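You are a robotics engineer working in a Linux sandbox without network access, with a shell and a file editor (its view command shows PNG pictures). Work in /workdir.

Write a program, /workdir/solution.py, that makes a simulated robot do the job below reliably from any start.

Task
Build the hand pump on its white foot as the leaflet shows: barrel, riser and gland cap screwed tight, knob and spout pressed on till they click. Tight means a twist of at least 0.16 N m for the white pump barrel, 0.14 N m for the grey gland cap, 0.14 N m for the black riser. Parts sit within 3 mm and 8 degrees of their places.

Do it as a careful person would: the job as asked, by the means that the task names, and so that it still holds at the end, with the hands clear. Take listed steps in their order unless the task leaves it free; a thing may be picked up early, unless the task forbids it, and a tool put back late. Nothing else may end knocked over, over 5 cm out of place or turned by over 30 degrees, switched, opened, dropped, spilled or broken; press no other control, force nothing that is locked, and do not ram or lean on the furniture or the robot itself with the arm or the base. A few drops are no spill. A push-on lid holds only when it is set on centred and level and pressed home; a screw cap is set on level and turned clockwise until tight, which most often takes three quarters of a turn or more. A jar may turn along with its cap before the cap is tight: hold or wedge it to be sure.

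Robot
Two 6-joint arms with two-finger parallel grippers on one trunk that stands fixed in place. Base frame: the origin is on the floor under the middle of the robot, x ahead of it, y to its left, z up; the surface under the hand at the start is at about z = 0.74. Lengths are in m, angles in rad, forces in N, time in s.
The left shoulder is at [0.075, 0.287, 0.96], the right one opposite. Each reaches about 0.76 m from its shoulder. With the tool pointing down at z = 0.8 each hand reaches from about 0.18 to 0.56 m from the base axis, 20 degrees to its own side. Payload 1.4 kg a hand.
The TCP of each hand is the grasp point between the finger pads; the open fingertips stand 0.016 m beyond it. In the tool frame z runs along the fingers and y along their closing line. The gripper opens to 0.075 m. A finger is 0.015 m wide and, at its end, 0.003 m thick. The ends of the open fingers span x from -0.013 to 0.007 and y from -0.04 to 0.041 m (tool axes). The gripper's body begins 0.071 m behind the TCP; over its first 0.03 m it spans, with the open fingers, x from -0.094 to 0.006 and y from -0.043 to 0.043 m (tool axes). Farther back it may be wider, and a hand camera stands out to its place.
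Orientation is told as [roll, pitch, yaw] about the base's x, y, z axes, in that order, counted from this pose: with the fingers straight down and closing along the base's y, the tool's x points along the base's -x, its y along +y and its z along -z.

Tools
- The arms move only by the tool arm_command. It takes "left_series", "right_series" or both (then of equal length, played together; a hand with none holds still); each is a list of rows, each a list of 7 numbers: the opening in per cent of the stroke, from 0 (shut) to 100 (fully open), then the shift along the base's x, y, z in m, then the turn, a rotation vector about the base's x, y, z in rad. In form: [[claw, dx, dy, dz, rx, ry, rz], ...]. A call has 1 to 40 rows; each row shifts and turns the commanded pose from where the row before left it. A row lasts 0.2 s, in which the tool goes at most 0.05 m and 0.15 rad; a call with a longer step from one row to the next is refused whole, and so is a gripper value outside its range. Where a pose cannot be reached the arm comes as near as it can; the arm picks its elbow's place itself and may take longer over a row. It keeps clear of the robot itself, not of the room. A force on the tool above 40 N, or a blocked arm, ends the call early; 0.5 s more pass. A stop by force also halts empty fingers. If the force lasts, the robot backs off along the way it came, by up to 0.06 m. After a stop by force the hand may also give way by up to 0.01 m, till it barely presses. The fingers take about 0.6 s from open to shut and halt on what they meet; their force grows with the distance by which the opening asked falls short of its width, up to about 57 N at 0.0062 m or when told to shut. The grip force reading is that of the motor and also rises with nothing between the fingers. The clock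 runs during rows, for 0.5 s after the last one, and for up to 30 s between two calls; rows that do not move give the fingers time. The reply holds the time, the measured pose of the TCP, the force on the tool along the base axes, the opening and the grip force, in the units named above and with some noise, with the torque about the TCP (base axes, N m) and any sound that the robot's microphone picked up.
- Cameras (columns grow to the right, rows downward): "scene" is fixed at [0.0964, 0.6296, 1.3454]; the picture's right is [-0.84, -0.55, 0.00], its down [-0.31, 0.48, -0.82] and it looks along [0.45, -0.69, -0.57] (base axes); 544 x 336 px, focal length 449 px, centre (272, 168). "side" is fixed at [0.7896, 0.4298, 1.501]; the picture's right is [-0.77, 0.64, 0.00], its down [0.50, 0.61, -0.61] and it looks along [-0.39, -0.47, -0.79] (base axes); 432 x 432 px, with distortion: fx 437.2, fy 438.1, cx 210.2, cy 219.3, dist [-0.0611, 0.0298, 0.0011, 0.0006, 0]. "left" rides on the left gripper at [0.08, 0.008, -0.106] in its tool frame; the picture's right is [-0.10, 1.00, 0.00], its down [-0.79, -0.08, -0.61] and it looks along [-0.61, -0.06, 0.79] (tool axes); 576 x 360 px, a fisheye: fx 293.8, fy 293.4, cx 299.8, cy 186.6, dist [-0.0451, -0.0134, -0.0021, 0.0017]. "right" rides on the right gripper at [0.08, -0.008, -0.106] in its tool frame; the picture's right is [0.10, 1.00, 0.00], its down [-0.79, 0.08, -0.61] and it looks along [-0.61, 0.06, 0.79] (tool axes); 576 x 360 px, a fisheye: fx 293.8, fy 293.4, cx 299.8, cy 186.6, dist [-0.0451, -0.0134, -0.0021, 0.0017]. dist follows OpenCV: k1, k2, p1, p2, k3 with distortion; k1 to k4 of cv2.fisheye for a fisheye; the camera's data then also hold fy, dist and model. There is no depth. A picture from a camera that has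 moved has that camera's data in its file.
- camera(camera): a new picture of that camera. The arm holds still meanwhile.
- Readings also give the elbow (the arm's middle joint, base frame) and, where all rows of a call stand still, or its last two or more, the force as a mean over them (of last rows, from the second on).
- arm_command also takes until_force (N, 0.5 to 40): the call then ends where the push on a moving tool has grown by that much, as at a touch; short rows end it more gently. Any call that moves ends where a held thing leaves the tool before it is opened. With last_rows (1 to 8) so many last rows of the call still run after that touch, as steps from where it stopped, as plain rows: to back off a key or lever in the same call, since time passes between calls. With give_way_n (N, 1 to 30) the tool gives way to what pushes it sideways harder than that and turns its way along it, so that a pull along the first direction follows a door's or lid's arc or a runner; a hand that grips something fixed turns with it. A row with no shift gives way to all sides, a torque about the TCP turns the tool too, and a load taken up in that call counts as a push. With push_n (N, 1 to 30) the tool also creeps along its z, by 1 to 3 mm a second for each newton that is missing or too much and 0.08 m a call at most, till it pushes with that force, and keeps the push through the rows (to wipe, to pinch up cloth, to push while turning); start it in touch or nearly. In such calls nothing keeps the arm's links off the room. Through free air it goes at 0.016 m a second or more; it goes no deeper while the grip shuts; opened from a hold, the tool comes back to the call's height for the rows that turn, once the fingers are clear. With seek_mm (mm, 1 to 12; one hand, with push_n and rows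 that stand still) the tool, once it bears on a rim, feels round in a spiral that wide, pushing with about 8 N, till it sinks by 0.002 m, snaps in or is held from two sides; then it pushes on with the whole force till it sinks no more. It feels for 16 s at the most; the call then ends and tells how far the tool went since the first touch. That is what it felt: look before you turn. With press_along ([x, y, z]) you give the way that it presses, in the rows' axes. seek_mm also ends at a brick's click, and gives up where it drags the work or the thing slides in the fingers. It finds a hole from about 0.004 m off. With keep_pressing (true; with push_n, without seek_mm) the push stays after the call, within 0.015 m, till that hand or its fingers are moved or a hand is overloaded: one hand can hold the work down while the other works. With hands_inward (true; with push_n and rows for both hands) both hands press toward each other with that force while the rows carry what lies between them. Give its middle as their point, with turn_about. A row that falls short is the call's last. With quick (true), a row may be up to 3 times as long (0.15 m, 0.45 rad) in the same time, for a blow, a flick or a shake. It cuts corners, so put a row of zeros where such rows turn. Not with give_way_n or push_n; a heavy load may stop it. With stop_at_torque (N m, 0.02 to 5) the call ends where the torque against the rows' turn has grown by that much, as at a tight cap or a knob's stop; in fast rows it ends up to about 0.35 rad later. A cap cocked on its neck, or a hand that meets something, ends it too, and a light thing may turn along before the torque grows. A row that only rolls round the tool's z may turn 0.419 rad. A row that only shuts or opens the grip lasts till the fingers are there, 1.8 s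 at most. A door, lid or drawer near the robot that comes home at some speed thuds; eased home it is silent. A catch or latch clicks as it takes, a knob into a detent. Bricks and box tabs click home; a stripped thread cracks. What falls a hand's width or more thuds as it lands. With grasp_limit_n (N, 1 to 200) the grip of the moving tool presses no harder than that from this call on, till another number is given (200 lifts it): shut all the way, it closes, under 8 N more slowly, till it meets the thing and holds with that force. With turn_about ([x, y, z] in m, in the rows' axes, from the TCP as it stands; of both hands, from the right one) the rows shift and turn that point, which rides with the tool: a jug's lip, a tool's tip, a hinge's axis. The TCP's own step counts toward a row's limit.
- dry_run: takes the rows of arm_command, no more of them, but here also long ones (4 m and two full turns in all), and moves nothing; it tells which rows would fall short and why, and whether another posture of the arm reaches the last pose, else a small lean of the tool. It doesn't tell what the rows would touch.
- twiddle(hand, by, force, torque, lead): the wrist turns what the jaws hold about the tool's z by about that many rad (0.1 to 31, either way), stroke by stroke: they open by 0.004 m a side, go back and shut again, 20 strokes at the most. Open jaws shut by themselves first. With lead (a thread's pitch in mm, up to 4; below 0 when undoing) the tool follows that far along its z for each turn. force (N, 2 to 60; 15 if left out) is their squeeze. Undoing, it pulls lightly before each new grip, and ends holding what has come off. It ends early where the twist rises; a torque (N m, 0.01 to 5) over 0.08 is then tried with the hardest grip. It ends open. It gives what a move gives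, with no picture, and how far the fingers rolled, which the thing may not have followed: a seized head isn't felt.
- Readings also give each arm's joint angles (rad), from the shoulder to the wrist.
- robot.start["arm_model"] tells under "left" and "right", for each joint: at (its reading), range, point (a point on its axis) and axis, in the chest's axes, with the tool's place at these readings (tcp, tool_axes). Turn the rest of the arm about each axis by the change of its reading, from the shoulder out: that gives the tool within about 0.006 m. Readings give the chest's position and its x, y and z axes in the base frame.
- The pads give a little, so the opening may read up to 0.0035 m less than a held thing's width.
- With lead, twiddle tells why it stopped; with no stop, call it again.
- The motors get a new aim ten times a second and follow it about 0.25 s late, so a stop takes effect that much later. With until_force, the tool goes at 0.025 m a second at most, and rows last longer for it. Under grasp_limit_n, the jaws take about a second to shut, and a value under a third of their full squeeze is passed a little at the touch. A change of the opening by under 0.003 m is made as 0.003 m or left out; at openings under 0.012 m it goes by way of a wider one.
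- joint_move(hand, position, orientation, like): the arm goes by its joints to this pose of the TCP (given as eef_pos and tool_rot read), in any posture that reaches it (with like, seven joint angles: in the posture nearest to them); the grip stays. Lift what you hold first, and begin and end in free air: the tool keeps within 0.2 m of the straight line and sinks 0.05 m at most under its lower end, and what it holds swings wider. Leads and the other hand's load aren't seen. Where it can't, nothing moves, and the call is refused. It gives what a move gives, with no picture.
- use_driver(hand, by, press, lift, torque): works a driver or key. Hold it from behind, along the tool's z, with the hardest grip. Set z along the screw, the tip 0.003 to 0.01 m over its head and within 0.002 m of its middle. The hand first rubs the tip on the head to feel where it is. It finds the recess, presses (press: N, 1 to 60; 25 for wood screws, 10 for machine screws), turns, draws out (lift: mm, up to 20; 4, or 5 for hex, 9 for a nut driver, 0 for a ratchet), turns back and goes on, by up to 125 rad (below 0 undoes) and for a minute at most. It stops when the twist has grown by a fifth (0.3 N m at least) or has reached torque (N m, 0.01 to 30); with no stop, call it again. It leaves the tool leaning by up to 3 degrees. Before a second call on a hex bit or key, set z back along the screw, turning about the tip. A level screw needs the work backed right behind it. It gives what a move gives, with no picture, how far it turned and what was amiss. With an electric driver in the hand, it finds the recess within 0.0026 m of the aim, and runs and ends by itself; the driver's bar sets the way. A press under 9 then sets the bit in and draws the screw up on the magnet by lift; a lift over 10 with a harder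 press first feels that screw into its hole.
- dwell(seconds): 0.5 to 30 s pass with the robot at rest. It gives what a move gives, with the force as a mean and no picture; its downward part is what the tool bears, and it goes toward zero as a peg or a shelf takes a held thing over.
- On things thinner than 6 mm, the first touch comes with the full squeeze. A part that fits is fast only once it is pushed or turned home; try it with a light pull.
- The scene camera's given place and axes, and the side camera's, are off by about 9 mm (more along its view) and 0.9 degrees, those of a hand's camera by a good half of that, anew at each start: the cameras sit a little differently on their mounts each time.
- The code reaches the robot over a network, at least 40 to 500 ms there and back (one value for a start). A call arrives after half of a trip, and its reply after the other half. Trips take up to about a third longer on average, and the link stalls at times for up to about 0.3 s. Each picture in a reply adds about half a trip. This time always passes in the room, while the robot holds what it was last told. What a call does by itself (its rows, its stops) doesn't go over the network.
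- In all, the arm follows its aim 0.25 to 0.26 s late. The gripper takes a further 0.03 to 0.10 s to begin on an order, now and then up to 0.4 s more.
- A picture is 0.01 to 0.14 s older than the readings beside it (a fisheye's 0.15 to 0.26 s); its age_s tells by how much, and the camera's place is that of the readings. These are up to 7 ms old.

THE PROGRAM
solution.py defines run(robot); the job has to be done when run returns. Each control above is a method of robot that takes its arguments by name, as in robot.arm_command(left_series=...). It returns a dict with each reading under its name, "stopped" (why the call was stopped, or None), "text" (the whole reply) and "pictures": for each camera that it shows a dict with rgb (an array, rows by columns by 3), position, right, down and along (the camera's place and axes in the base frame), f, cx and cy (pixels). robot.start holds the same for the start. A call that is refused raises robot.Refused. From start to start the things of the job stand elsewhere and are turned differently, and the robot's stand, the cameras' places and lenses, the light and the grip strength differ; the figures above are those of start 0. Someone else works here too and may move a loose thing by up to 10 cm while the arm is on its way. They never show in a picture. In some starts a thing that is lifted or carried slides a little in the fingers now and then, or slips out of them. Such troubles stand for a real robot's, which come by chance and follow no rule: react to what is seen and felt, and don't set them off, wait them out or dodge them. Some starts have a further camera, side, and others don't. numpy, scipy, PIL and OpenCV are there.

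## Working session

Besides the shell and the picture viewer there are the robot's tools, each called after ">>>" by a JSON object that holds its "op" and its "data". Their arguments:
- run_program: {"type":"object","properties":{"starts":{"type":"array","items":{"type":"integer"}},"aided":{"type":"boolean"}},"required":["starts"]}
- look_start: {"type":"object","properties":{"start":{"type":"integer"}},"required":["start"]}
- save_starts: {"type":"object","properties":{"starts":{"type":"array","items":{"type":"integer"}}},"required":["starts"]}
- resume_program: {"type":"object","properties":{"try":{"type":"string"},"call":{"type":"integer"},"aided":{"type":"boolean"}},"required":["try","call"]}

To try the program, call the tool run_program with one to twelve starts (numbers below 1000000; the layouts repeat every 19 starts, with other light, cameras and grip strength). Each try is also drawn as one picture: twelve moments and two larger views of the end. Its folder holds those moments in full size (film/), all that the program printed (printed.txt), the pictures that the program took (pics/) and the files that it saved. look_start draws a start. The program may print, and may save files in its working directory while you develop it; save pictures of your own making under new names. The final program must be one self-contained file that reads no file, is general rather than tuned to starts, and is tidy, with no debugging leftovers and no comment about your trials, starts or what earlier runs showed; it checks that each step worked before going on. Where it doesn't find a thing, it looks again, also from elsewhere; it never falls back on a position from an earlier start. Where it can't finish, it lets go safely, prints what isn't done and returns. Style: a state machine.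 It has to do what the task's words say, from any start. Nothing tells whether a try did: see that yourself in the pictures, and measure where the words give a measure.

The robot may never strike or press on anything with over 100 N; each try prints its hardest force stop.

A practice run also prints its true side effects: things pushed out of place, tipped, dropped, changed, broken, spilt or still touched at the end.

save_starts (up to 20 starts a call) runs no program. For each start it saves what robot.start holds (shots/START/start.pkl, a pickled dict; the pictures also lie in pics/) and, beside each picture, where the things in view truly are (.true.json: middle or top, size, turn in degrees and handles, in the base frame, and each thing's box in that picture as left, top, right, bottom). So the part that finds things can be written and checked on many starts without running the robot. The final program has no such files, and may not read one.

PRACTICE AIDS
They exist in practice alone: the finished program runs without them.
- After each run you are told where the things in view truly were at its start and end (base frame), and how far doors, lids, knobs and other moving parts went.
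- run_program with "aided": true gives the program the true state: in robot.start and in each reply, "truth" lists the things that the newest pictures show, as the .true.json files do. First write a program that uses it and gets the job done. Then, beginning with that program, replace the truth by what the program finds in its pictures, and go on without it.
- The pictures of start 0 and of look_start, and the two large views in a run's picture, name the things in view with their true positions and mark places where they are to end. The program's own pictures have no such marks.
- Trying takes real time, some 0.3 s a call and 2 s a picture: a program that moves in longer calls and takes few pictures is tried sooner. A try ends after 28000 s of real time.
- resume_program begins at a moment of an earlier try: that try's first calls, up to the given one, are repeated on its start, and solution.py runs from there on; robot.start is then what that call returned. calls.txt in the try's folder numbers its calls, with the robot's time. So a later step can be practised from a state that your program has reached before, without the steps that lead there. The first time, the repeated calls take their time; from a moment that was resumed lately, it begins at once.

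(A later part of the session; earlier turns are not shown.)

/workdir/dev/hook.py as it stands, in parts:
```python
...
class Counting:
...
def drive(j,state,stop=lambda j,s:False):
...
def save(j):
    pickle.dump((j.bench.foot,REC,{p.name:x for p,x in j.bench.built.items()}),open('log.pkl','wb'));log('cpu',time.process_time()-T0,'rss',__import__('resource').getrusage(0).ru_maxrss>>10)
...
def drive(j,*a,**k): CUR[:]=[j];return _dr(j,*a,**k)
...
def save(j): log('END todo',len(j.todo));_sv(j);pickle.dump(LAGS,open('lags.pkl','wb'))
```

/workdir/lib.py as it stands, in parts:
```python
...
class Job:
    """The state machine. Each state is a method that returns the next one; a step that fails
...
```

```bash
cd /workdir && cat src/30_vision.py; cat dev/hook.py
```

```text
# ---------------------------------------------------------------------------- pictures

def sample(image, pixels, method=cv2.INTER_LINEAR):
    return cv2.remap(image, pixels[..., 0].astype(np.float32), pixels[..., 1].astype(np.float32),
                     method, borderMode=cv2.BORDER_REPLICATE)


class View:
    """A picture with its lens, the pose of its camera, and its colour gradients. Blockers are
    bodies that were in the way only at that moment."""

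    def __init__(self, picture):
        self.rgb = np.asarray(picture["rgb"], np.uint8)
        self.focal = np.array([picture["f"], picture.get("fy", picture["f"])])
        self.centre = np.array([picture["cx"], picture["cy"]])
        self.fisheye = picture.get("model") == "fisheye"
        self.lens = list(picture.get("dist", [0] * 5))
        u, _, v = np.linalg.svd(np.array([picture[k] for k in ("right", "down", "along")]).T)
        self.pose = frame(u @ v, picture["position"])
        image = self.rgb.astype(np.float32)
        image *= 110 / max(np.percentile(image[:150].mean(axis=2), 60), 30)
        grey = image.mean(axis=2, keepdims=True)
        image = cv2.GaussianBlur(grey + 1.5 * (image - grey), (0, 0), 0.6)
        self.slope_x = cv2.Sobel(image, -1, 1, 0, scale=1 / 8)
        self.slope_y = cv2.Sobel(image, -1, 0, 1, scale=1 / 8)
        rows, cols = np.indices(image.shape[:2])
        self.usable = np.pad(np.ones(np.subtract(rows.shape, 6), bool), 3)
        if self.fisheye:
            self.usable &= np.hypot(cols - self.centre[0], rows - self.centre[1]) < 0.97 * self.focal[0]
        self.doubt = np.diag(np.repeat([MM, 0.25 * DEG], 3) ** 2)
        self.blockers, self.classes, self.sighted = [], {}, False
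        self.strokes = None

    @property
    def eye(self):
        return self.pose[:3, 3]

    def doubt_at(self, point):
        """The covariance that the doubt about the camera's pose gives to a thing at this point."""
        lever = np.eye(6)
        lever[:3, 3:] = np.cross(point - self.eye, np.eye(3))
        return lever @ self.doubt @ lever.T

    def project(self, points):
        local = (points - self.eye) @ self.pose[:3, :3]
        off_axis = np.hypot(local[..., 0], local[..., 1]) + 1e-12
        k = self.lens
        if self.fisheye:
            angle = np.minimum(np.arctan2(off_axis, local[..., 2]), 1.4)
            a2 = angle * angle
            radius = angle * (1 + a2 * (k[0] + a2 * (k[1] + a2 * (k[2] + a2 * k[3]))))
        else:
            radius = np.minimum(off_axis / np.maximum(local[..., 2], 1e-6), 1.2)
            radius = radius * (1 + radius ** 2 * (k[0] + radius ** 2 * k[1]))
        return local[..., :2] * (radius / off_axis)[..., None] * self.focal + self.centre

    def index(self, pixels):
        """The row and column at which to look up these pixels."""
        height, width = self.usable.shape
        return (np.clip(pixels[..., 1] + 0.5, 0, height - 1).astype(int),
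                np.clip(pixels[..., 0] + 0.5, 0, width - 1).astype(int))

    def shows(self, points, blockers=()):
        """Which points lie in the picture with none of the blockers in front."""
        shown = self.usable[self.index(self.project(points))]
        for body in [*blockers, *self.blockers]:
            if shown.any():
                shown[shown] = ~body.hides(points[shown], self.eye, 0.5 * MM)
        return shown

    def silhouette(self, bodies, grow):
        """The pixels that the bodies cover, and those up to so many pixels away."""
        mask = np.zeros(self.usable.shape, np.uint8)
        for body in bodies:
            for lump in body.shape.lumps:
                placed = apply(body.pose, lump)
                placed = placed[unit(placed - self.eye) @ self.pose[:3, 2] > 0.2]
                if len(placed):
                    cv2.fillConvexPoly(mask, cv2.convexHull(np.rint(self.project(placed)).astype(np.int32)), 1)
        return cv2.dilate(mask, np.ones((2 * grow + 1,) * 2, np.uint8)) > 0

    def outline(self, body, blockers=(), pixels_apart=3.0):
        """The edges of a body that show in this picture, in the body's frame."""
        eye = apply(inverse(body.pose), self.eye)
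        points, tangents = body.shape.edges(eye, pixels_apart * norm(eye - body.shape.middle) / self.focal[0])
        placed = apply(body.pose, points)
        shown = self.shows(placed, blockers)
        shown[shown] = ~body.hides(placed[shown], self.eye, -0.3 * MM)
        return points[shown], tangents[shown]

    def normals(self, points, tangents):
        pixels = self.project(points)
        along = unit(1e4 * (self.project(points + 1e-4 * tangents) - pixels))
        return pixels, along[..., ::-1] * [1, -1]

    def find_edges(self, pixels, normals, reach):
        """Along each normal: the offsets at which the picture has an edge, and how clear each is."""
        offsets = np.arange(-reach - 0.5, reach + 0.6, 0.5)
        grid = pixels[:, None] + offsets[:, None] * normals[:, None]
        gx, gy = (sample(slope, grid, cv2.INTER_CUBIC) for slope in (self.slope_x, self.slope_y))
        nx, ny = normals[:, None, None, 0], normals[:, None, None, 1]
        across, along = norm(gx * nx + gy * ny), norm(gx * ny - gy * nx)
        a, b, c = across[:, :-2], across[:, 1:-1], across[:, 2:]
        peak = (b > a) & (b >= c)
        offsets = offsets[1:-1] + 0.25 * peak * (a - c) / np.minimum(a - 2 * b + c, -1e-6)
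        clear = (peak * np.maximum(b - 1.5 * along[:, 1:-1], 0)) ** 2
        return offsets, clear / (clear + 36) * (0.3 + 0.7 * b / (across.max(axis=1, keepdims=True) + 1e-6))

    def edge_strength(self, pixels, normals):
        """A quick, blurred measure of whether the picture has such edges, for wide searches."""
        if self.strokes is None:
            layers = []
            for nx, ny, _ in circle(8, 0, np.pi):
                clear = np.maximum(norm(self.slope_x * nx + self.slope_y * ny)
                                   - 1.5 * norm(self.slope_x * ny - self.slope_y * nx), 0)
                layers.append(cv2.GaussianBlur((clear / (clear + 8)).astype(np.float32), (0, 0), 1.3))
            self.strokes = np.array(layers, np.float16) * self.usable
        layer = np.floor(np.arctan2(normals[..., 1], normals[..., 0]) / np.pi * 8).astype(int) % 8
        return self.strokes[(layer, *self.index(pixels))].astype(np.float32)


@dataclass
class Fit:
    """A fitted pose. Support is the share of the outline that the pictures bear out, count the
    length of that outline in samples, and information the weight that they give to each nudge."""
    pose: np.ndarray
    support: float = 0.0
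    count: int = 0
    information: np.ndarray = None


def spread(shift, turn, axes=np.eye(3)):
    """The information matrix of a pose that may be off by so much along and about the axes."""
    matrix = np.zeros((6, 6))
    matrix[:3, :3] = axes / np.square(shift) @ axes.T
    matrix[3:, 3:] = axes / np.square(turn) @ axes.T
    return matrix


def fit_pose(shape, views, pose, prior, reaches=(5, 3, 2, 2), blockers=(), expected=None, pivot=None):
    """Moves a shape till its outline lies on the edges in the views.

    The prior tells how firmly it is held to the expected pose, for turns about the pivot; the
    reaches tell how many pixels to search in each round."""
    expected = pose if expected is None else expected
    lever = frame(place=shape.middle if pivot is None else apply(inverse(expected), pivot))
    result = Fit(pose)
    for reach in reaches:
        found = []
        for view in views:
            points, tangents = view.outline(Body(shape, pose), blockers)
            if len(points):
                pixels, normals = view.normals(apply(pose, points), tangents @ pose[:3, :3].T)
                found.append((view, points, pixels, normals, *view.find_edges(pixels, normals, reach)))
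        if sum(len(item[1]) for item in found) < 8:
            return Fit(pose)
        for _ in range(3):
            rows, misses, weights = [], [], []
            for view, points, pixels, normals, offsets, clarity in found:
                placed = apply(pose, points)
                seen = view.project(placed + 1e-5 * np.eye(4, 3)[:, None])
                slope = 1e5 * np.sum((seen[:3] - seen[3]) * normals, axis=2).T
                miss = offsets - np.sum((seen[3] - pixels) * normals, axis=1)[:, None]
                belief = clarity * np.exp(-0.5 * (2.5 * miss / reach) ** 2)
                total = belief.sum(axis=1)
                rows.append(np.hstack([slope, np.cross(placed - (pose @ lever)[:3, 3], slope)]))
                misses.append(np.sum(belief * miss, axis=1) / (total + 1e-9))
                weights.append(total / (total + 0.15))
            rows, misses, weights = (np.concatenate(x) for x in (rows, misses, weights))
            weighted = rows.T * weights / (reach / 2) ** 2
            step = np.linalg.solve(weighted @ rows + prior,
                                   weighted @ misses - prior @ difference(pose @ lever, expected @ lever))
            pose = nudged(pose @ lever, step) @ inverse(lever)
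        result = Fit(pose, weights.mean(), len(weights), weighted @ rows)
    return result


def outline_scores(shape, views, pose, others, blockers=()):
    """How well the outline at the pose would match the views if moved to each of the other poses."""
    total, count = np.zeros(len(others)), 0
    for view in views:
        points, tangents = view.outline(Body(shape, pose), blockers, pixels_apart=4.0)
        if len(points):
            _, normals = view.normals(apply(pose, points), tangents @ pose[:3, :3].T)
            total += view.edge_strength(view.project(apply(others, points)), normals).sum(axis=1)
            count += len(points)
    return total / max(count, 1)
# logging hooks for practice runs
from util import *
import lib,builtins,traceback,functools
LOG=open("log.txt","w");T0=time.process_time();REC=[];NC=[0]
def log(*a): builtins.print('[%d]'%NC[0],*[np.array2string(x,precision=2,suppress_small=True,max_line_width=200) if isinstance(x,np.ndarray) else ('%.3g'%x if isinstance(x,float) else x) for x in a],file=LOG,flush=True)
def mm(d): return np.r_[d[:3]*1e3,d[3:]/DEG].round(1)
def after(cls,name):
    def deco(f):
        old=getattr(cls,name)
        @functools.wraps(old)
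        def new(self,*a,**k):
            r=old(self,*a,**k);f(self,r,*a,**k);return r
        setattr(cls,name,new)
    return deco
class Counting:
    def __init__(s,r): s.r=r;s.start=r.start;s.Refused=r.Refused
    def __getattr__(s,n):
        f=getattr(s.r,n)
        def g(*a,**k):
            NC[0]+=1;r=f(*a,**k)
            if r.get('stopped') or 'out of reach' in r['text']: log('  STOP',r.get('stopped') or [l[:260] for l in r['text'].split('\n') if 'reach' in l])
            for l in r['text'].split('\n'):
                if any(w in l for w in ('sound','click','thud','crack','heard')): log('  SOUND',l[:160])
            return r
        return g
@after(Bench,'look')
def _(s,v,arm):
    REC.append(pack(v,arm,n=NC[0],ok=v.sighted,doubt=v.doubt,hold=s.hold and (s.hold.part.name,s.hold.pose),things={**{p.name:x.pose for p,x in s.loose.items()},**{p.name:x for p,x in s.built.items()}}))
@after(Bench,'survey')
def _(s,r):
    log('foot',s.foot[:2,3],*['%s %.2f'%(p.name.split()[-1],x.merit) for p,x in s.loose.items()])
@after(Bench,'hunt')
def _(s,r,p,*a): log('  hunt',p.name,r and '%.2f'%s.loose[p].merit,r and apply(s.loose[p].pose,p.shape.middle)*1e3)
@after(Job,'note')
def _(s,r,t): log('NOTE',t)
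@after(Arm,'straight')
def _(s,r,tool,*a,**k):
    if r>2.5*MM and k.get('free',True): log('  straight',mm(difference(s.tool,tool))[:3])
@after(Arm,'settle')
def _(s,r,tool,onward,point=(0,0,0),**k): log('  settle',((apply(s.tool,np.array(point))-apply(tool,np.array(point)))*1e3).round(1),where(s))
def where(s):
    h=CUR[0].bench.hold
    if not h: return ''
    p=inverse(CUR[0].bench.foot)@s.tool@h.pose;return '%s %s'%(((p[:3,3]-h.part.seat*[1,1,0])*1e3).round(1),(p[:2,2]/DEG).round(1))
@after(Arm,'push')
def _(s,r,tools,point,force,**k):
    if len(tools)!=4: log('  push',force,where(s),np.array(s.reply[s.hand+'_force']))
@after(Job,'feel_hold')
def _(s,r):
    if sys._getframe(2).f_code.co_name in('set_in','passes'): log('  in',where(s.bench.hold.arm))
@after(Bench,'lowest_hold')
def _(s,r,*a): log('  lowest',r*1e3)
@after(Bench,'sight_opening')
def _(s,r,v,h):
    if h: log('  opening',r[:2]*1e3)
@after(Bench,'sight_built')
def _(s,r,part,views):
    p=inverse(s.foot)@r.pose;log('  built %.2f %d'%(r.merit,r.count),((p[:3,3]-part.seat*[1,1,0])*1e3).round(1),(p[:2,2]/DEG).round(1),'yaw %.0f'%(np.arctan2(p[1,0],p[0,0])/DEG))
@after(Job,'reach_seated')
def _(s,r,*a): log('  stroke',r[0].arm.hand,'tilt %.0f arc %.0f w %.0f op %.0f z %.0f'%(np.arccos(-r[0].tool[2,2])/DEG,r[1][-1]/DEG,r[0].width*1e3,r[0].opening*1e3,(r[0].tool[2,3]-TABLE_Z)*1e3))
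_st=Job.stroke
def st(s,*a):
    o=[]
    try:
        for t in _st(s,*a): o.append(t);yield t
    finally: log('   tw',' '.join('%d'%(t*100) for t in o))
Job.stroke=st
@after(Arm,'grip')
def _(s,r,f):
    if sys._getframe(3).f_code.co_name!='screw': log('  grip',f,s.width*1e3,s.reply[s.hand+'_finger_force'])
_sh=Bench.sight_hold
def sh(s,v):
    p=s.hold.pose;r=_sh(s,v);m=frame(place=s.hold.part.shape.middle);log('  hold',float(r),mm(difference(s.hold.pose@m,p@m)),'foot',[x.sighted for x in v]);REC[-len(v)]['hold']=(s.hold.part.name,s.hold.pose);return r
Bench.sight_hold=sh
def legs(j):
    o='';g=j.grasps
    for l in j.legs or []:
        T=g.tools[l.kind,0];tau=np.arctan2(T[0,2],-T[2,2])/DEG if g.part.round else np.arccos(-T[2,2])/DEG
        o+=' |%s t%d z%d ->%s'%(l.hand[0],round(tau),(T@[0,0,.016,1])[2]*1e3,'seat' if l.goal.seat else '%d(%.2f,%.2f)'%(np.arccos(np.clip(l.goal.pose[2,2],-1,1))/DEG,*l.goal.pose[:2,3]))
    return o
def drive(j,state,stop=lambda j,s:False):
    try:
        while state and not stop(j,state):
            if state.__name__=='next_part' and j.todo and CK: checkpoint(j,'%d%s'%(9-len(j.todo),('' if j.todo[0] is not BARREL else chr(108-len(j.turns)) if len(j.turns)<12 else 'z')+('x' if j.turns[0][1] else 'y' if any(p is j.todo[0] for _,p in j.made_way) else '')))
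            if state.__name__ not in('next_part','locate','plan','pick','carry'): log(state.__name__.upper(),j.part and j.part.name.split()[-1],legs(j) if state.__name__ in('approach','set_in','set_down') else '')
            try: state=state()
            except (Trouble,j.robot.Refused,ValueError) as t: log('TROUBLE',t,'' if isinstance(t,Trouble) else traceback.format_exc());j.troubles.append(str(t));state=j.recover if len(j.troubles)<17 else None
    except Exception: log(traceback.format_exc());state=None
    return state
def save(j):
    pickle.dump((j.bench.foot,REC,{p.name:x for p,x in j.bench.built.items()}),open('log.pkl','wb'));log('cpu',time.process_time()-T0,'rss',__import__('resource').getrusage(0).ru_maxrss>>10)
def slim(v):
    w=copy(v);w.rgb=w.slope_x=w.slope_y=w.strokes=None;w.classes={'table':v.classes['table']};return w
def checkpoint(j,name):
    r=j.robot;j.robot=None
    for a in j.bench.arms.values():a.robot=None
    G=j.grasps,j.start,j.legs,j.outlook
    if name[0].isdigit(): j.grasps=j.start=j.legs=j.outlook=None
    for v in j.bench.surveyed: v.strokes=None
    V=j.bench.surveyed;j.bench.surveyed=[slim(v) for v in V]
    pickle.dump((j,NC[0]),open(name+'.ck','wb'));j.robot=r;j.bench.surveyed=V;j.grasps,j.start,j.legs,j.outlook=G;log('CK',name)
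    for a in j.bench.arms.values():a.robot=r
def restore(robot,f):
    import io
    j,NC[0]=pickle.load(open(f,'rb'));j.robot=robot;byname={p.name:p for p in PARTS};b=j.bench
    for a in b.arms.values():a.robot=robot;a.other=b.arms[OTHER[a.hand]]
    j.todo=[byname[p.name] for p in j.todo];b.loose={byname[p.name]:x for p,x in b.loose.items()};b.built={byname[p.name]:x for p,x in b.built.items()}
    b.traces={byname[p.name]:x for p,x in b.traces.items()};j.made_way={(byname[p.name],byname[q.name]) for p,q in getattr(j,'made_way',())};j.turns=[(byname[p.name],w) for p,w in j.turns] if hasattr(j,'turns') else [(byname[p.name],[]) for p in [x for x in j.todo if PARTS.index(x)<3]+j.after_barrel[::-1]+[x for x in j.todo if PARTS.index(x)>=3]];b.reserved=[];j.part=j.part and byname[j.part.name]
    j.progress=getattr(j,'progress',None);b.handled={byname[p.name] for p in getattr(b,'handled',())}
    if b.hold:b.hold.part=byname[b.hold.part.name]
    if j.grasps:j.grasps.part=byname[j.grasps.part.name]
    return j
LAGS=[];CK=True
_ll=Lag.learn
def ll(s,q,ways,lead): LAGS.append((s.hand,NC[0],q,ways,lead,CUR and CUR[0].bench.hold and CUR[0].bench.hold.part.name));_ll(s,q,ways,lead)
Lag.learn=ll;CUR=[]
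_dr=drive
def drive(j,*a,**k): CUR[:]=[j];return _dr(j,*a,**k)
_sv=save
def save(j): log('END todo',len(j.todo));_sv(j);pickle.dump(LAGS,open('lags.pkl','wb'))
```

```bash
cd /workdir && cat src/75_planning.py; cat src/27_parts.py
```

```text
# ---------------------------------------------------------------------------- planning grasps

SPINS = np.arange(24) * 15 * DEG
FINGER_GAP = 5.5 * MM
STANDOFF = 60 * MM


def strain(value, bad, good, slack=0.0):
    """A cost that grows from 0 to 1 as a value sinks from good to bad, grows on through the slack,
    and is endless beyond."""
    return np.where(value > bad - slack, (np.maximum(good - value, 0) / (good - bad)) ** 2, np.inf)


def ways_out(tools):
    """The two directions in which a hand may leave a grasp: backward, or mainly upward."""
    return np.stack([-tools[..., :3, 2], unit(UP - 0.3 * tools[..., :3, 2])])


class Grasps:
    """The ways to hold a part across its centre line, as poses of the tool in the part's frame.

    A row holds one kind of grasp at each spin about the axis, if the part is round; spins of
    one kind are the same to the part, so it may be taken at one and left at another. The first
    row is kept for the grasp that a hand has at present."""
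    PAD_POINTS = np.array([(0, 0), (0, 6), (0, 10), (0, 12.5), (3, 12), (-3, 12)]) * MM

    def __init__(self, part):
        self.part = part
        kinds = [*self.by_bands(), *(() if part.round else self.by_bend())]
        tools, widths, costs = (np.array(x) for x in zip(*kinds))
        openings = np.minimum(widths + 2 * FINGER_GAP, Arm.STROKE)
        fits = np.concatenate([self.gap(tools[i:i + 1000], widths[i:i + 1000], slack=2.5 * MM) > -1.2 * MM
                               for i in range(0, len(tools), 1000)])
        rows = np.append(0, np.flatnonzero(fits))
        self.spins = frame(rot_z(SPINS if part.round else SPINS[:1]))
        self.tools, self.widths, self.openings = self.spins @ tools[rows, None], widths[rows], openings[rows]
        self.costs = np.append(np.inf, costs[fits])
        self.above = {}
        self.daring = 0.0  # by how much the gripper may cut into its safety margin

    def by_bands(self):
        """Tool poses, widths and costs; the more of a band lies well within the pads, the better."""
        part = self.part
        for low, high, radius in part.bands:
            band = line(UP * low, UP * high, 40)
            heights = np.linspace(low + 3 * MM, high - 2 * MM, int((high - low) / (13 * MM)) + 2)
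            bulky = radius > 16 * MM and high - low > 20 * MM
            for height, tilt, (x, z) in product(heights, np.arange(-180, 180, 10) * DEG, self.PAD_POINTS):
                tool = tilted_tool(UP * height, 0, tilt) @ frame(place=(-x, 0, -z))
                across, _, along = apply(inverse(tool), band).T
                contact = (high - low) * np.mean((abs(across) < 6 * MM) & (abs(along - 2 * MM) < 13 * MM))
                if contact > 4.5 * MM and not (bulky and z > 11 * MM):
                    cost = (1.5 * ramp(contact, 13 * MM, 4.5 * MM) ** 2 + (0.6 + 4 * bulky) * ramp(z, 6 * MM, 13 * MM)
                            + 5 * abs(height - part.shape.middle[2]))
                    for spin in SPINS[:1] if part.round else SPINS:
                        yield frame(rot_z(spin)) @ tool, 2 * radius, cost

    def by_bend(self):
        """The spout may be held flat by its bend, which leaves no doubt about where it points; or
        with one finger inside its hook, to get it out of a tight spot."""
        spout, headings = self.part.shape, (0, np.pi)
        for (index, cost), heading, tilt in product(((5, -0.7), (9, -1.1)), headings, np.arange(-50, 71, 10) * DEG):
            yield tilted_tool(spout.path[index], heading, tilt), 2 * spout.tube, cost
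        for index, heading, tilt, side in product(range(6, 26, 3), headings, np.arange(50, 131, 20) * DEG, (1, -1)):
            tube = frame(rot_between(UP, spout.tangents[index]) @ rot_z(np.pi / 2), spout.path[index])
            tool = tube @ tilted_tool(np.zeros(3), heading, side * tilt) @ frame(place=(0, 0, -12 * MM))
            yield tool, 2 * spout.tube + 1.5 * MM, 1.5 + 0.05 * index

    def square(self):
        """Which kinds have the part's axis between the fingers, as it has to be for putting it in."""
        sideways = inverse(self.tools[:, 0])[:, 1]
        return (abs(sideways[:, 2]) < 0.45) & (abs(sideways[:, 3]) < 25 * MM)

    def adopt(self, hold):
        self.tools[0], self.widths[0] = self.spins @ inverse(hold.pose), hold.width + MM
        self.openings[0] = min(self.widths[0] + 2 * FINGER_GAP, Arm.STROKE)
        self.above = {}

    def shun(self, kind):
        """Makes a kind of grasp that went wrong dearer, and those like it."""
        steps = difference(self.tools[:, 0], self.tools[kind, 0])
        self.costs += 0.6 * ((norm(steps[:, :3]) < 8 * MM) & (norm(steps[:, 3:]) < 12 * DEG))

    def gap(self, tools, widths, slack=0.0):
        """How far the gripper stays from the part itself."""
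        girth = np.where(SKIN_OPENS.any(axis=1), SKIN_GIRTH / 2 - slack * (SKIN_GIRTH > 0), SKIN_GIRTH)
        return (self.part.shape.distance(gripper_points(tools, widths)) - girth).min(axis=-1)

    def above_table(self, pose):
        """Which grasps stay above the table with the part at this pose."""
        key = tuple(np.round(pose[2], 4))
        if key not in self.above:
            ups = np.einsum("i,ksij->ksj", pose[2], self.tools)
            heights = (ups[..., :3] @ (SKIN + SKIN_OPENS * self.openings[:, None, None]).transpose(0, 2, 1)
                       - SKIN_GIRTH / 2).min(axis=-1)
            lowest = TABLE_Z - np.where(np.isinf(self.costs), 4 * MM, 1.5 * MM)
            self.above[key] = heights + ups[..., 3] > lowest[:, None]
        return self.above[key]


@dataclass
class Reach:
    """How a hand gets round a part: the tool's pose, the way out, the opening, the part's width."""
    arm: Arm
    tool: np.ndarray
    way: np.ndarray
    opening: float
    width: float

    def outside(self, share=1.0):
        return shifted(self.tool, share * STANDOFF * self.way)

    def turned(self, centre, turns):
        """The tool's poses when it is turned about the vertical through the centre."""
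        return [turned_about(self.tool, centre, rot_z(turn)) for turn in turns]


class Stand:
    """A pose at which a part is taken or left, with the cost of each kind of grasp there.
    The costs go by the arms' reach alone until the stand is checked for room. A part that is
    left at a lean settles into another stand, its rest."""

    def __init__(self, bench, grasps, pose, cost=0.0, seat=False, rest=None):
        self.bench, self.grasps, self.pose, self.cost, self.seat = bench, grasps, pose, cost, seat
        self.rest, self.checked = rest or self, False
        self.costs = np.array([self.spin_costs(hand)[0].min(axis=1) for hand in HANDS])

    def check(self):
        self.checked = True
        self.costs = np.array([self.spin_costs(hand)[0].min(axis=1) for hand in HANDS])
        return self

    def taking(self):
        """What it costs each hand to take the part from here by each kind of grasp."""
        return self.costs + self.grasps.costs

    def spin_costs(self, hand, kinds=None):
        """The cost of each grasp, and the better way out of it."""
        grasps, part, arm = self.grasps, self.grasps.part, self.bench.arms[hand]
        costs, ways = np.full(grasps.tools.shape[:2], np.inf), np.zeros(grasps.tools.shape[:2], int)
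        allowed = grasps.above_table(self.pose).copy()
        if self.seat:
            allowed[~grasps.square()] = False
        if kinds is not None:
            allowed[~np.isin(np.arange(len(allowed)), kinds)] = False
        if not allowed.any():
            return costs, ways
        tools = self.pose @ grasps.tools[allowed]
        q, margin = arm.model.joints(tools, rough=True)
        if self.seat:
            margin = np.minimum(margin, arm.model.joints(shifted(tools, UP * (part.entry + 20 * MM)), rough=True)[1])
        aside = abs(q[:, 4] - np.pi / 2)
        wrist_bend = 0.12 * (aside ** 2 + q[:, 5] ** 2) + ramp(aside, 0.9, 1.4) ** 2
        costs[allowed] = 5 * strain(margin, 0.06, 0.28) + wrist_bend
        if self.checked and np.isfinite(costs).any():
            kept = np.isfinite(costs)
            extra, ways[kept] = self.room_costs(arm, np.nonzero(kept)[0], self.pose @ grasps.tools[kept])
            costs[kept] += extra
        return costs, ways

    def room_costs(self, arm, kinds, tools):
        bench, grasps, part = self.bench, self.grasps, self.grasps.part
        bodies, openings = bench.bodies(without=part), grasps.openings[kinds]
        q = arm.model.joints(tools, rough=True)[0]
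        room, above = bench.room(arm, tools, q, openings, bodies)
        if self.seat:
            room = np.minimum(room, bench.room(arm, tools, q, grasps.widths[kinds], bodies)[0])
        lenient = np.where(kinds == 0, 2 * MM, 0)
        costs = (3 * strain(room + lenient, 0.5 * MM, 7 * MM, grasps.daring)
                 + ramp(above, 5 * MM, 0.5 * MM) ** 2 + 4 * ramp(above, 0.8 * MM, -1.5 * MM))
        options = np.full((2, len(tools)), np.inf)
        hooked = not part.round and self.pose[2, 2] > 0.5  # a finger that rises would lift the spout by its hook
        for option, way in zip(options, ways_out(tools)[:1 if hooked else 2]):
            live = np.isfinite(costs)
            option[live] = 0
            for share, least in ((1, 9 * MM), (0.6, 3 * MM), (0.25, 0.5 * MM)):
                if live.any():
                    backed = shifted(tools[live], way[live] * share * STANDOFF)
                    q, margin = arm.model.joints(backed, rough=True)
                    room = bench.room(arm, backed, q, openings[live], bodies)[0] + lenient[live]
                    gap = grasps.gap(inverse(self.pose) @ backed, openings[live]) + lenient[live]
                    cramp = np.maximum(strain(room, least, least + 5 * MM, grasps.daring), strain(gap, MM, 6 * MM))
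                    option[live] = np.maximum(option[live], cramp + strain(margin, 0.05, 0.12))
                    live = np.isfinite(option)
        return costs + options.min(axis=0), (options + [[0], [0.05]]).argmin(axis=0)

    def allows(self, hand, kind):
        return np.isfinite(self.spin_costs(hand, [kind])[0]).any()

    def grasp(self, hand, kind):
        """The reach for the best spin of this kind of grasp."""
        costs, ways = self.spin_costs(hand, [kind])
        spin = costs[kind].argmin()
        if np.isinf(costs[kind, spin]):
            raise Trouble("there is no room for the hand")
        return self.reach(hand, kind, spin, ways[kind, spin])

    def reach(self, hand, kind, spin, way, turns=(0,)):
        """The fingers open as wide as is of use, and as the room allows through these turns."""
        bench, grasps, arm = self.bench, self.grasps, self.bench.arms[hand]
        tool = self.pose @ grasps.tools[kind, spin]
        way = ways_out(tool)[way]
        tools = np.array([shifted(tool, share * STANDOFF * way) for share in (0.25, 0.5, 1)]
                         + [turned_about(tool, self.pose[:3, 3], rot_z(turn)) for turn in turns])
        openings = np.minimum(grasps.openings[kind] + np.arange(0, 13, 3) * MM, Arm.STROKE)
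        q, bodies = arm.model.joints(tools)[0], bench.bodies(without=grasps.part)
        rooms = np.array([np.min(bench.room(arm, tools, q, opening, bodies), axis=1) for opening in openings])
        roomy = (rooms >= np.minimum(rooms[0] - 0.3 * MM, (openings[:, None] - grasps.widths[kind]) / 2)).all(axis=1)
        return Reach(arm, tool, way, openings[roomy].max(), grasps.widths[kind])


@dataclass
class Leg:
    """One carry: the hand, its kind of grasp, and where it leaves the part."""
    hand: str
    kind: int
    goal: Stand


def taking_stand(bench, grasps, pose):
    """The stand of a part that is to be taken. Where a round one is hard to take, the spins
    between the usual ones are tried as well."""
    stands = [Stand(bench, grasps, pose).check()]
    if grasps.part.round and stands[0].taking().min() > 3:
        stands += [Stand(bench, grasps, pose @ frame(rot_z(share * SPINS[1]))).check() for share in np.arange(1, 5) / 5]
    return min(stands, key=lambda stand: stand.taking().min())


def seat_stands(bench, grasps):
    """Loose parts may be let go a little above their seat; the spout may go in turned aside."""
    part = grasps.part
    raised = UP * {"loose": min(0.45 * part.entry, 7 * MM), "screw": part.perch - MM, "click": 0}[part.joint]
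    stands = []
    for turn in (0,) if part.round else np.arange(-120, 121, 15) * DEG:
        pose = shifted(bench.seat(part, turn), raised)
        if part.round or bench.distance(apply(pose, part.shape.path), bench.bodies(without=part)).min() > 14 * MM:
            stands.append(Stand(bench, grasps, pose, 0.5 * abs(turn) + 0.5 * (turn != 0), seat=True))
    return stands


def relay_stands(bench, grasps):
    """Poses on free patches of the table where a part may wait for a new grasp."""
    part, ground, bodies = grasps.part, bench.ground, bench.bodies(without=grasps.part) + bench.reserved
    inside = ndimage.distance_transform_edt(ground.inside)[::4, ::4] * ground.CELL
    cells = ground.cells[::4, ::4]
    room = np.minimum(inside + 10 * MM, 0.075)
    for body in bodies:
        outline = apply(body.pose, np.vstack(body.shape.lumps))[:, :2]
        room = np.minimum(room, norm(cells[..., None, :2] - outline).min(axis=-1))
    room[bodies[0].distance(cells) < 0] = 0
    near, far = np.sort([norm(cells - arm_base(hand) * [1, 1, 0] - UP * TABLE_Z) for hand in HANDS], axis=0)
    worth = np.where((room > part.shape.radius + 12 * MM) & (near < 0.6), room - 0.15 * near - 0.05 * far, -1)
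    brink = ramp(np.minimum(*ground.margins())[::4, ::4] * ground.CELL, 0.11, 0.03)
    stands = []
    for _ in range(12):
        spot = np.unravel_index(worth.argmax(), worth.shape)
        if worth[spot] == -1:
            break
        worth[norm(cells - cells[spot]) < 65 * MM] = -1
        for rest in part.rests:
            skin = apply(rest, part.skin)
            footing = np.ptp(skin[skin[:, 2] < skin[:, 2].min() + 0.8 * MM, :2], axis=0).max()
            on_end = part.round and abs(rest[2, 2]) > 0.99
            for yaw in (0,) if on_end else SPINS[::2]:
                pose = frame(rot_z(yaw), cells[spot] * [1, 1, 0]) @ rest
                points = apply(pose, part.skin[::5])
                room_left = bench.distance(points, bodies).min()
                if room_left > 10 * MM and ground.inside[ground.index(points)].all():
                    cost = (3 * ramp(footing, 12 * MM, 4 * MM) + 0.5 * (not on_end)
                            + ramp(room_left, 30 * MM, 10 * MM) + brink[spot])
                    stands.append(Stand(bench, grasps, pose, cost))
    return stands


def leaning_stands(relays):
    """Leaving a round part on its side at a slight lean spares the hand some of its turn."""
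    stands = []
    for relay in relays:
        part, pose = relay.grasps.part, relay.pose
        if part.round and abs(pose[2, 2]) < 0.3:
            pose = turned_about(pose, apply(pose, part.shape.middle), pose[:3, :3] @ rot_y(10 * DEG) @ pose[:3, :3].T)
            pose = shifted(pose, (TABLE_Z - apply(pose, part.skin)[:, 2].min()) * UP)
            stands.append(Stand(relay.bench, relay.grasps, pose, relay.cost + 2, rest=relay))
    return stands


def cheapest_route(taken, relays, seats, kind_costs, direct):
    """The legs by way of up to three relays to a seat, and their cost, given the cost for each hand
    to take the part by each kind of grasp, and whether it may go to the seat directly."""
    stands = relays + seats
    costs, extras = np.array([stand.costs for stand in stands]), np.array([stand.cost for stand in stands])
    origins, rounds, best = None, [], (np.inf, 0, 0)
    for count in range(4 if relays else 1):
        totals = (costs + taken).reshape(len(stands), -1)
        values = totals.min(axis=1) + extras
        rounds.append((totals.argmin(axis=1), origins))
        last = len(relays) + values[len(relays):].argmin()
        if count or direct:
            best = min(best, (values[last], count, last))
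        if relays:
            onward = np.array([relay.rest.costs for relay in relays]) + values[:len(relays), None, None]
            taken, origins = onward.min(axis=0) + kind_costs + 2.5, onward.argmin(axis=0).ravel()
    value, count, index = best
    legs = []
    for choices, origins in rounds[count::-1] if np.isfinite(value) else []:
        side, kind = divmod(choices[index], len(kind_costs))
        legs.insert(0, Leg(HANDS[side], kind, stands[index]))
        index = None if origins is None else origins[choices[index]]
    return legs, value


def plan_route(bench, grasps, taken):
    """The legs that take a part to its seat; it waits on the table only where that pays, or
    where other parts are to come first."""
    seats, relays = seat_stands(bench, grasps), []
    widenings = [(3.5, lambda: relay_stands(bench, grasps)), (20, lambda: leaning_stands(relays))]
    while seats:
        legs, value = cheapest_route(taken, relays, seats, grasps.costs, not bench.coming)
        unchecked = {stand for leg in legs for stand in (leg.goal, leg.goal.rest) if not stand.checked}
        for stand in unchecked:
            stand.check()
        if not unchecked:
            if not widenings or value < widenings[0][0]:
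                return legs, value
            relays += widenings.pop(0)[1]()
    return [], np.inf


def shut_in(stand, later):
    """Whether a part would later be much harder to take from its stand than it is now."""
    return taking_stand(later, stand.grasps, stand.pose).taking().min() > stand.taking().min() + 1.5


def in_the_way(stand):
    """The loose parts that make it much harder to take a part from its stand, each with the
    gripper's bodies along the way that they block."""
    bare = copy(stand.bench)
    bare.loose = {}
    alone = taking_stand(bare, stand.grasps, stand.pose)
    if stand.taking().min() <= alone.taking().min() + 3:
        return []
    side, kind = np.unravel_index(alone.taking().argmin(), alone.costs.shape)
    reach = alone.grasp(HANDS[side], kind)
    way = [body for share in (0, 0.5, 1) for body in gripper_bodies(reach.outside(share), reach.opening)]
    return [(part, way) for part, sighting in stand.bench.loose.items() if part is not stand.grasps.part
            and min(body.distance(apply(sighting.pose, part.skin)).min() for body in way) < 8 * MM]


def plan_stroke(bench, grasps, pose, angle):
    """The best reach to turn a seated part through as much of an angle as may be, and the turns
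    that it allows."""
    turns = np.linspace(0, angle, int(abs(angle) / SPINS[1] - 1e-6) + 2)
    stands = [Stand(bench, grasps, pose @ frame(rot_z(turn))) for turn in (turns[:1] if grasps.part.round else turns)]
    leans, options = angle_between(grasps.tools[:, 0, :3, 2], -UP), []
    for stand in stands:
        stand.checked = True
    for hand in HANDS:
        worst, ways = first, _ = stands[0].spin_costs(hand)
        for count in range(1, len(turns)):
            worst = np.maximum(worst, np.roll(first, count, axis=1) if grasps.part.round
                               else stands[count].spin_costs(hand, np.flatnonzero(np.isfinite(worst)))[0])
            totals = worst + (grasps.costs + 0.5 * leans)[:, None] + 8 / count
            kind, spin = np.unravel_index(totals.argmin(), totals.shape)
            options.append((totals[kind, spin], count, hand, kind, spin, ways[kind, spin]))
    cost, count, *choice = min(options)
    if np.isinf(cost):
        raise Trouble("no hand can turn it")
    return stands[0].reach(*choice, turns[:count + 1]), turns[:count + 1]
# ---------------------------------------------------------------------------- the parts

@dataclass(eq=False)
class Part:
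    """A part of the pump. Its frame has the origin under its middle and z up, as it is built in.

    colours  the colour classes that it shows
    bands    where the fingers may take it: (lowest, highest, radius) in mm
    seat     where its origin ends, in mm in the foot's frame
    entry    how far above the seat it is clear of what it goes on or in, in mm
    rims     the heights above the seat at which it may catch on the way down, in mm
    perch    how far above the seat it comes to rest before it is fastened, in mm
    joint    "loose", "screw" or "click"
    """
    name: str
    shape: object
    colours: tuple
    bands: tuple
    seat: tuple
    entry: float
    rims: tuple
    perch: float = 0.0
    joint: str = "loose"
    rests: list = field(init=False)

    def __post_init__(self):
        self.bands, self.seat, self.entry, self.rims, self.perch = (
            np.array(x) * MM for x in (self.bands, self.seat, self.entry, self.rims, self.perch))
        self.skin, self.skin_normals = self.shape.skin(2.5 * MM)
        self.round = isinstance(self.shape, Lathe)
        self.rests = []
        for turn in self.shape.resting_turns():
            middle, lowest = turn @ self.shape.middle, (self.shape.skin(MM)[0] @ turn[2]).min()
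            self.rests.append(frame(turn, (-middle[0], -middle[1], TABLE_Z - lowest)))


def valve(radius, bevel):
    return Lathe([(0, 0), (1.8, 0), (3.15, 1.35), (3.15, 13), (radius, 13), (radius, 22.9 - bevel),
                  (radius - bevel, 22.9), (0, 22.9)], (4,))


BIG_BOSS, SMALL_BOSS = 39.9, -45.2
STRAINER = Part("green strainer",
                Lathe([(3.85, 0), (11.4, 0), (12.7, 1.3), (12.7, 14), (14.9, 14), (14.9, 21.8),
                       (3.85, 21.8)], (4, 5, 6)),
                ("green",), [(14, 22, 15)], (0, BIG_BOSS, 30), 14, [13.4])
INLET_VALVE = Part("red inlet valve", valve(12.4, 1.75), ("red",), [(13, 21.5, 12.5)], (0, BIG_BOSS, 38.5), 13, [13.3])
OUTLET_VALVE = Part("yellow outlet valve", valve(8, 2.2), ("yellow",), [(13, 21, 8)], (0, SMALL_BOSS, 30.6), 13, [13])
BARREL = Part("white barrel",
              Lathe([(19.3, 0), (24.4, 0), (25.1, 0.7), (25.1, 15.2), (22, 18.9), (22, 72), (21.4, 73), (21.4, 84),
                     (20.8, 84.7), (17.7, 84.7), (17.7, 1.6)], (0, 9, 10)),
              ("white",), [(22, 72, 22)], (0, BIG_BOSS, 30.5), 31, [12.9], 7.6, "screw")
RISER = Part("black riser",
             Lathe([(13, 0), (15.9, 0), (16.9, 1), (16.9, 27.2), (13, 34.5), (13, 51.3), (12.2, 52.1), (7, 52.1),
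                    (7, 30), (13, 26)], (7,)),
             ("black",), [(2, 27, 17), (39, 51, 13)], (0, SMALL_BOSS, 30.2), 24, [13.3], 7.5, "screw")
PLUNGER = Part("plunger",
               Lathe([(0, 0), (16.3, 0), (17, 0.7), (17, 13.2), (16.3, 13.9), (4.85, 13.9), (4.85, 83.7), (4.3, 84.2),
                      (0, 84.2)], (5,)),
               ("black", "metal"), [(18, 83, 5)], (0, BIG_BOSS, 70.8), 45, [44.4])
ROD, ROD_RADIUS = line(UP * 15 * MM, UP * 84 * MM, 9), 4.85 * MM
CAP = Part("grey gland cap",
           Lathe([(22, 0), (27, 0), (27, 16.1), (25, 18.1), (5.8, 18.1), (5.8, 13), (22, 13)], (0, 4)),
           ("grey",), [(1, 16, 27)], (0, BIG_BOSS, 103.3), 50, [39, 12], 7.5, "screw")
KNOB = Part("blue knob",
            Lathe([(5, 0), (9.7, 0), (9.7, 9), (17.3, 11.8), (17.85, 12.7), (17.85, 21), (14.6, 25.6), (0, 25.6),
                   (0, 14), (5, 14)], (0,)),
            ("blue",), [(12.5, 21, 18)], (0, BIG_BOSS, 142.3), 13, [12.7], 1.5, "click")
SPOUT = Part("spout",
             Spout(Lathe([(0, 0), (5, 0), (5.7, 0.7), (5.7, 16), (9.4, 16), (9.4, 27.6), (5.7, 27.6), (5.7, 65),
                          (0, 65)], (4, 5)), 5.7, 22.3, 175, 4.3),
             ("metal",), [(37, 65, 6)], (0, SMALL_BOSS, 66.3), 16, [16], 1.5, "click")
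PARTS = (STRAINER, INLET_VALVE, OUTLET_VALVE, BARREL, RISER, PLUNGER, CAP, KNOB, SPOUT)
# Whose top makes each of a part's rims; None stands for the foot.
HOSTS = {**{part: [None] for part in PARTS}, PLUNGER: [BARREL], CAP: [PLUNGER, BARREL], KNOB: [PLUNGER], SPOUT: [RISER]}
```

```bash
cd /workdir && cat > solution.py <<'EOF'
import sys;sys.path.insert(0,'/workdir/dev')
from hook import *
def run(robot):
    j=Job(Counting(robot));drive(j,j.survey,lambda j,s:len(j.troubles)>3 or len(j.todo)<6 or NC[0]>260);save(j)
EOF
cat dev/util.py | head -60
```

```text
import sys;sys.path.insert(0,'/workdir')
from lib import *
import pickle,time,glob,os
OTHER={'left':'right','right':'left'}
np.set_printoptions(precision=4,suppress=True,linewidth=170)
def pack(v,a=None,**k):
    d=dict(rgb=v.rgb,usable=v.usable,pose=v.pose,focal=v.focal,centre=v.centre,lens=v.lens,**k)
    if a: d.update(hand=a.hand,q=a.q,tr=a.trailing,mount=a.model.mount,width=a.width,tool=a.tool)
    return d
def unpack(d):
    v=View(dict(rgb=d['rgb'],f=d['focal'][0],fy=d['focal'][1],cx=d['centre'][0],cy=d['centre'][1],model='fisheye',dist=d['lens'],right=[1,0,0],down=[0,1,0],along=[0,0,1],position=[0,0,0]))
    v.pose=d['pose'];v.usable=d['usable'];v.d=d;return v
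def draw(v,bodies,s=2,at=None,R=70,blockers=(),pts=()):
    im=cv2.resize((255*(v.rgb[...,::-1]/255.)**.75).astype(np.uint8),None,fx=s,fy=s,interpolation=cv2.INTER_CUBIC)
    L=[apply(b.pose,v.outline(b,blockers)[0]) for b in bodies]+list(pts)
    for P,c in zip(L,[(0,0,255),(0,255,255),(255,0,255),(0,255,0),(255,255,0)]*9):
        for u in (v.project(P)+.5)*s-.5: cv2.circle(im,(int(u[0]*16),int(u[1]*16)),13,c,-1,cv2.LINE_AA,4)
    if at is not None:
        u=np.rint(v.project(np.array(at))*s).astype(int);r=int(R*s);u=np.clip(u,0,[im.shape[1],im.shape[0]]);im=cv2.copyMakeBorder(im,r,r,r,r,0)[u[1]:u[1]+2*r,u[0]:u[0]+2*r]
    return im[::-1,::-1].copy()
def sheet(ims,cols,f='/workdir/v/a.png'):
    H=max(i.shape[0] for i in ims);W=max(i.shape[1] for i in ims)
    ims=[cv2.copyMakeBorder(i,0,H-i.shape[0],0,W-i.shape[1],0) for i in ims]
    while len(ims)%cols: ims.append(ims[0]*0)
    cv2.imwrite(f,np.vstack([np.hstack(ims[i:i+cols]) for i in range(0,len(ims),cols)]))
class FakeArm:
    def __init__(s,h): s.hand=h;s.model=ArmModel(h)
    def load(s,d):
        s.q=d['q'];s.trailing=d['tr'];s.model.mount=d['mount'];v=unpack(d);v.pose=s.model.tool(s.q,s.trailing)@s.model.mount;return v
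def plot(series,w=430,h=280,title=''):
    im=np.full((h,w,3),255,np.uint8);S=[np.asarray(s,float) for s in series];S=[s if s.ndim==2 else np.c_[np.arange(len(s)),s] for s in S]
    al=np.vstack(S);lo,hi=al.min(0),al.max(0)+1e-9;f=lambda p:np.rint(np.c_[35+(p[:,0]-lo[0])/(hi[0]-lo[0])*(w-40),h-15-(p[:,1]-lo[1])/(hi[1]-lo[1])*(h-25)]).astype(np.int32)
    for ax in (0,1):
        st=10**np.floor(np.log10((hi-lo)[ax]/2));st*=2 if (hi-lo)[ax]/st>10 else 1
        for t in np.arange(np.ceil(lo[ax]/st)*st,hi[ax],st):
            p=np.array([lo,hi]);p[:,ax]=t;u=f(p);cv2.line(im,tuple(u[0]),tuple(u[1]),(220,220,220));cv2.putText(im,'%g'%round(t,6),(0,u[0,1]+4) if ax else (u[0,0]-8,h-2),0,.35,(0,0,0))
    for s,c in zip(S,[(200,0,0),(0,0,220),(0,150,0),(150,0,150),(0,140,200),(0,0,0)]*3):
        u=f(s);cv2.polylines(im,[u],False,c,1,cv2.LINE_AA)
        for p in u:cv2.circle(im,tuple(p),1,c,-1)
    cv2.putText(im,title,(40,12),0,.4,(0,0,0));return im
```

>>> {"op": "run_program", "data": {"starts": [230]}}

```text
start 230: the program ran to its end; ended at 703 s after 287 calls; force stops 0; side effects: none; picture: runs/056_start230/film.png
truly, at the start (base frame, m): green strainer middle [0.589, 0.021, 0.751], turned 178.0 degrees; red inlet valve middle [0.538, -0.233, 0.751], turned 53.0 degrees; yellow outlet valve middle [0.297, -0.117, 0.751], turned 31.0 degrees; pump plunger middle [0.687, -0.165, 0.782], turned 155.0 degrees; white pump barrel middle [0.384, -0.055, 0.764], turned -128.0 degrees; black riser middle [0.394, -0.253, 0.757], turned -149.0 degrees; grey gland cap middle [0.527, 0.049, 0.749], turned -46.0 degrees; blue pump knob middle [0.659, 0.086, 0.753], turned 115.0 degrees; swivel spout middle [0.427, -0.345, 0.748], turned 101.0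 degrees; round charger middle [0.187, -0.428, 0.757], turned -135.0 degrees; black dust cap middle [0.134, -0.368, 0.75], turned -135.0 degrees; battery voltmeter middle [0.24, -0.481, 0.754], turned -135.0 degrees; leaflet middle [0.626, -0.448, 0.873], turned -129.0 degrees
truly, at the end (base frame, m): green strainer middle [0.502, -0.121, 0.781], turned 159.0 degrees; red inlet valve middle [0.501, -0.121, 0.79], turned 81.0 degrees; yellow outlet valve middle [0.442, -0.18, 0.782], turned -1.0 degrees; pump plunger middle [0.687, -0.165, 0.782], turned 155.0 degrees; white pump barrel middle [0.502, -0.12, 0.813], turned 126.0 degrees; black riser middle [0.394, -0.253, 0.757], turned -149.0 degrees; grey gland cap middle [0.527, 0.049, 0.749], turned -46.0 degrees; blue pump knob middle [0.659, 0.086, 0.753], turned 115.0 degrees; swivel spout middle [0.427, -0.345, 0.748], turned 101.0 degrees; leaflet middle [0.626, -0.448, 0.873], turned -129.0 degrees; round charger middle [0.187, -0.428, 0.757], turned -135.0 degrees; battery voltmeter middle [0.24, -0.481, 0.754], turned -135.0 degrees
```

```bash
cd /workdir && cp final_v4.py solution.py && grep -n -A42 "APPROACH barrel" runs/056_start230/log.txt | cut -c1-200 | head -70; echo; cat runs/05[0-3]_*/log.txt runs/04[6-9]_*/log.txt 2>/dev/null | awk '/^\[[0-9]+\] (APPROACH|SET_IN|SET_DOWN)/{p=$3} /  hold /{print p,$3}' | sort | awk '{n[$1]++; if($2<0.35)a[$1]++; else if($2<0.45)b[$1]++; else if($2<0.55)c[$1]++; else if($2<0.65)d[$1]++} END{for(k in n)print k,n[k],"<.35:",a[k]+0,"<.45:",b[k]+0,"<.55:",c[k]+0,"<.65:",d[k]+0}'
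```

```text
50:[129] APPROACH barrel  |l t70 z55 ->seat
51-[137]   grip 38 41.7 33.1
52-[138]   straight [ 1.1  3.1 -3.2]
53-[139]   hold 0.857 [ 0.6  0.2 -0.  -0.1  0.1  0.3] foot [True]
54-[139] SET_IN barrel  |l t69 z55 ->seat
55-[142]   hold 0.745 [-0.1 -0.1  0.3 -0.4 -0.1 -0.3] foot [False]
56-[142]   lowest 8.1
57-[145]   settle [-0.9  0.2 -1.1] [-0.8 -0.6 47.3] [ 0.2 -0.1]
58-[146]   in [-0.2 -0.1 39.1] [-0.  -0.1]
59-[148]   push 4 [-0.7 -1.4 38.2] [-0.   0.1] [ 0.8 -0.2  5.4]
60-[151]   straight [-0.9 -2.3 -0.5]
61-[151] VERIFY barrel 
62-[152]   built 0.74 171 [-1.   0.1 39. ] [ 1.  -0.1] yaw -10
63-[155]   built 0.78 363 [-0.2 -0.  39.1] [ 0.2 -0.3] yaw -10
64-[155] SCREW barrel 
65-[159]   settle [-0.1 -1.  -0.2] 
66-[160]   stroke right tilt 10 arc -105 w 44 op 67 z 86
67-[167]    tw 6 3 7 5 5 2 5
68-[176]    tw 6 3 7 7 8 6 4
69-[187]    tw 9 8 6 7 5 8 8
70-[198]    tw 10 1 5 6 7 11 8
71-[209]    tw 5 7 8 5 4 4 5
72-[220]    tw 5 6 12 9 10 4 10
73-[231]    tw 7 5 7 5 8 6 3
74-[242]    tw 5 5 9 6 9 5 7
75-[253]    tw 6 9 7 7 6 8 6
76-[264]    tw 5 5 7 6 5 10 1
77-[275]    tw 5 8 7 8 10 6 6
78-[281]    tw 14 32
79-[287]   straight [-2.2  3.8 -1.4]
80-[287] END todo 6
81-[287] cpu 65.6 rss 586

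barrel 116 <.35: 0 <.45: 1 <.55: 0 <.65: 3
cap 92 <.35: 0 <.45: 0 <.55: 3 <.65: 9
strainer 84 <.35: 0 <.45: 0 <.55: 1 <.65: 41
spout 130 <.35: 2 <.45: 1 <.55: 57 <.65: 66
riser 108 <.35: 0 <.45: 0 <.55: 3 <.65: 25
plunger 82 <.35: 0 <.45: 0 <.55: 0 <.65: 0
knob 82 <.35: 0 <.45: 0 <.55: 0 <.65: 11
valve 201 <.35: 2 <.45: 7 <.55: 2 <.65: 13
```

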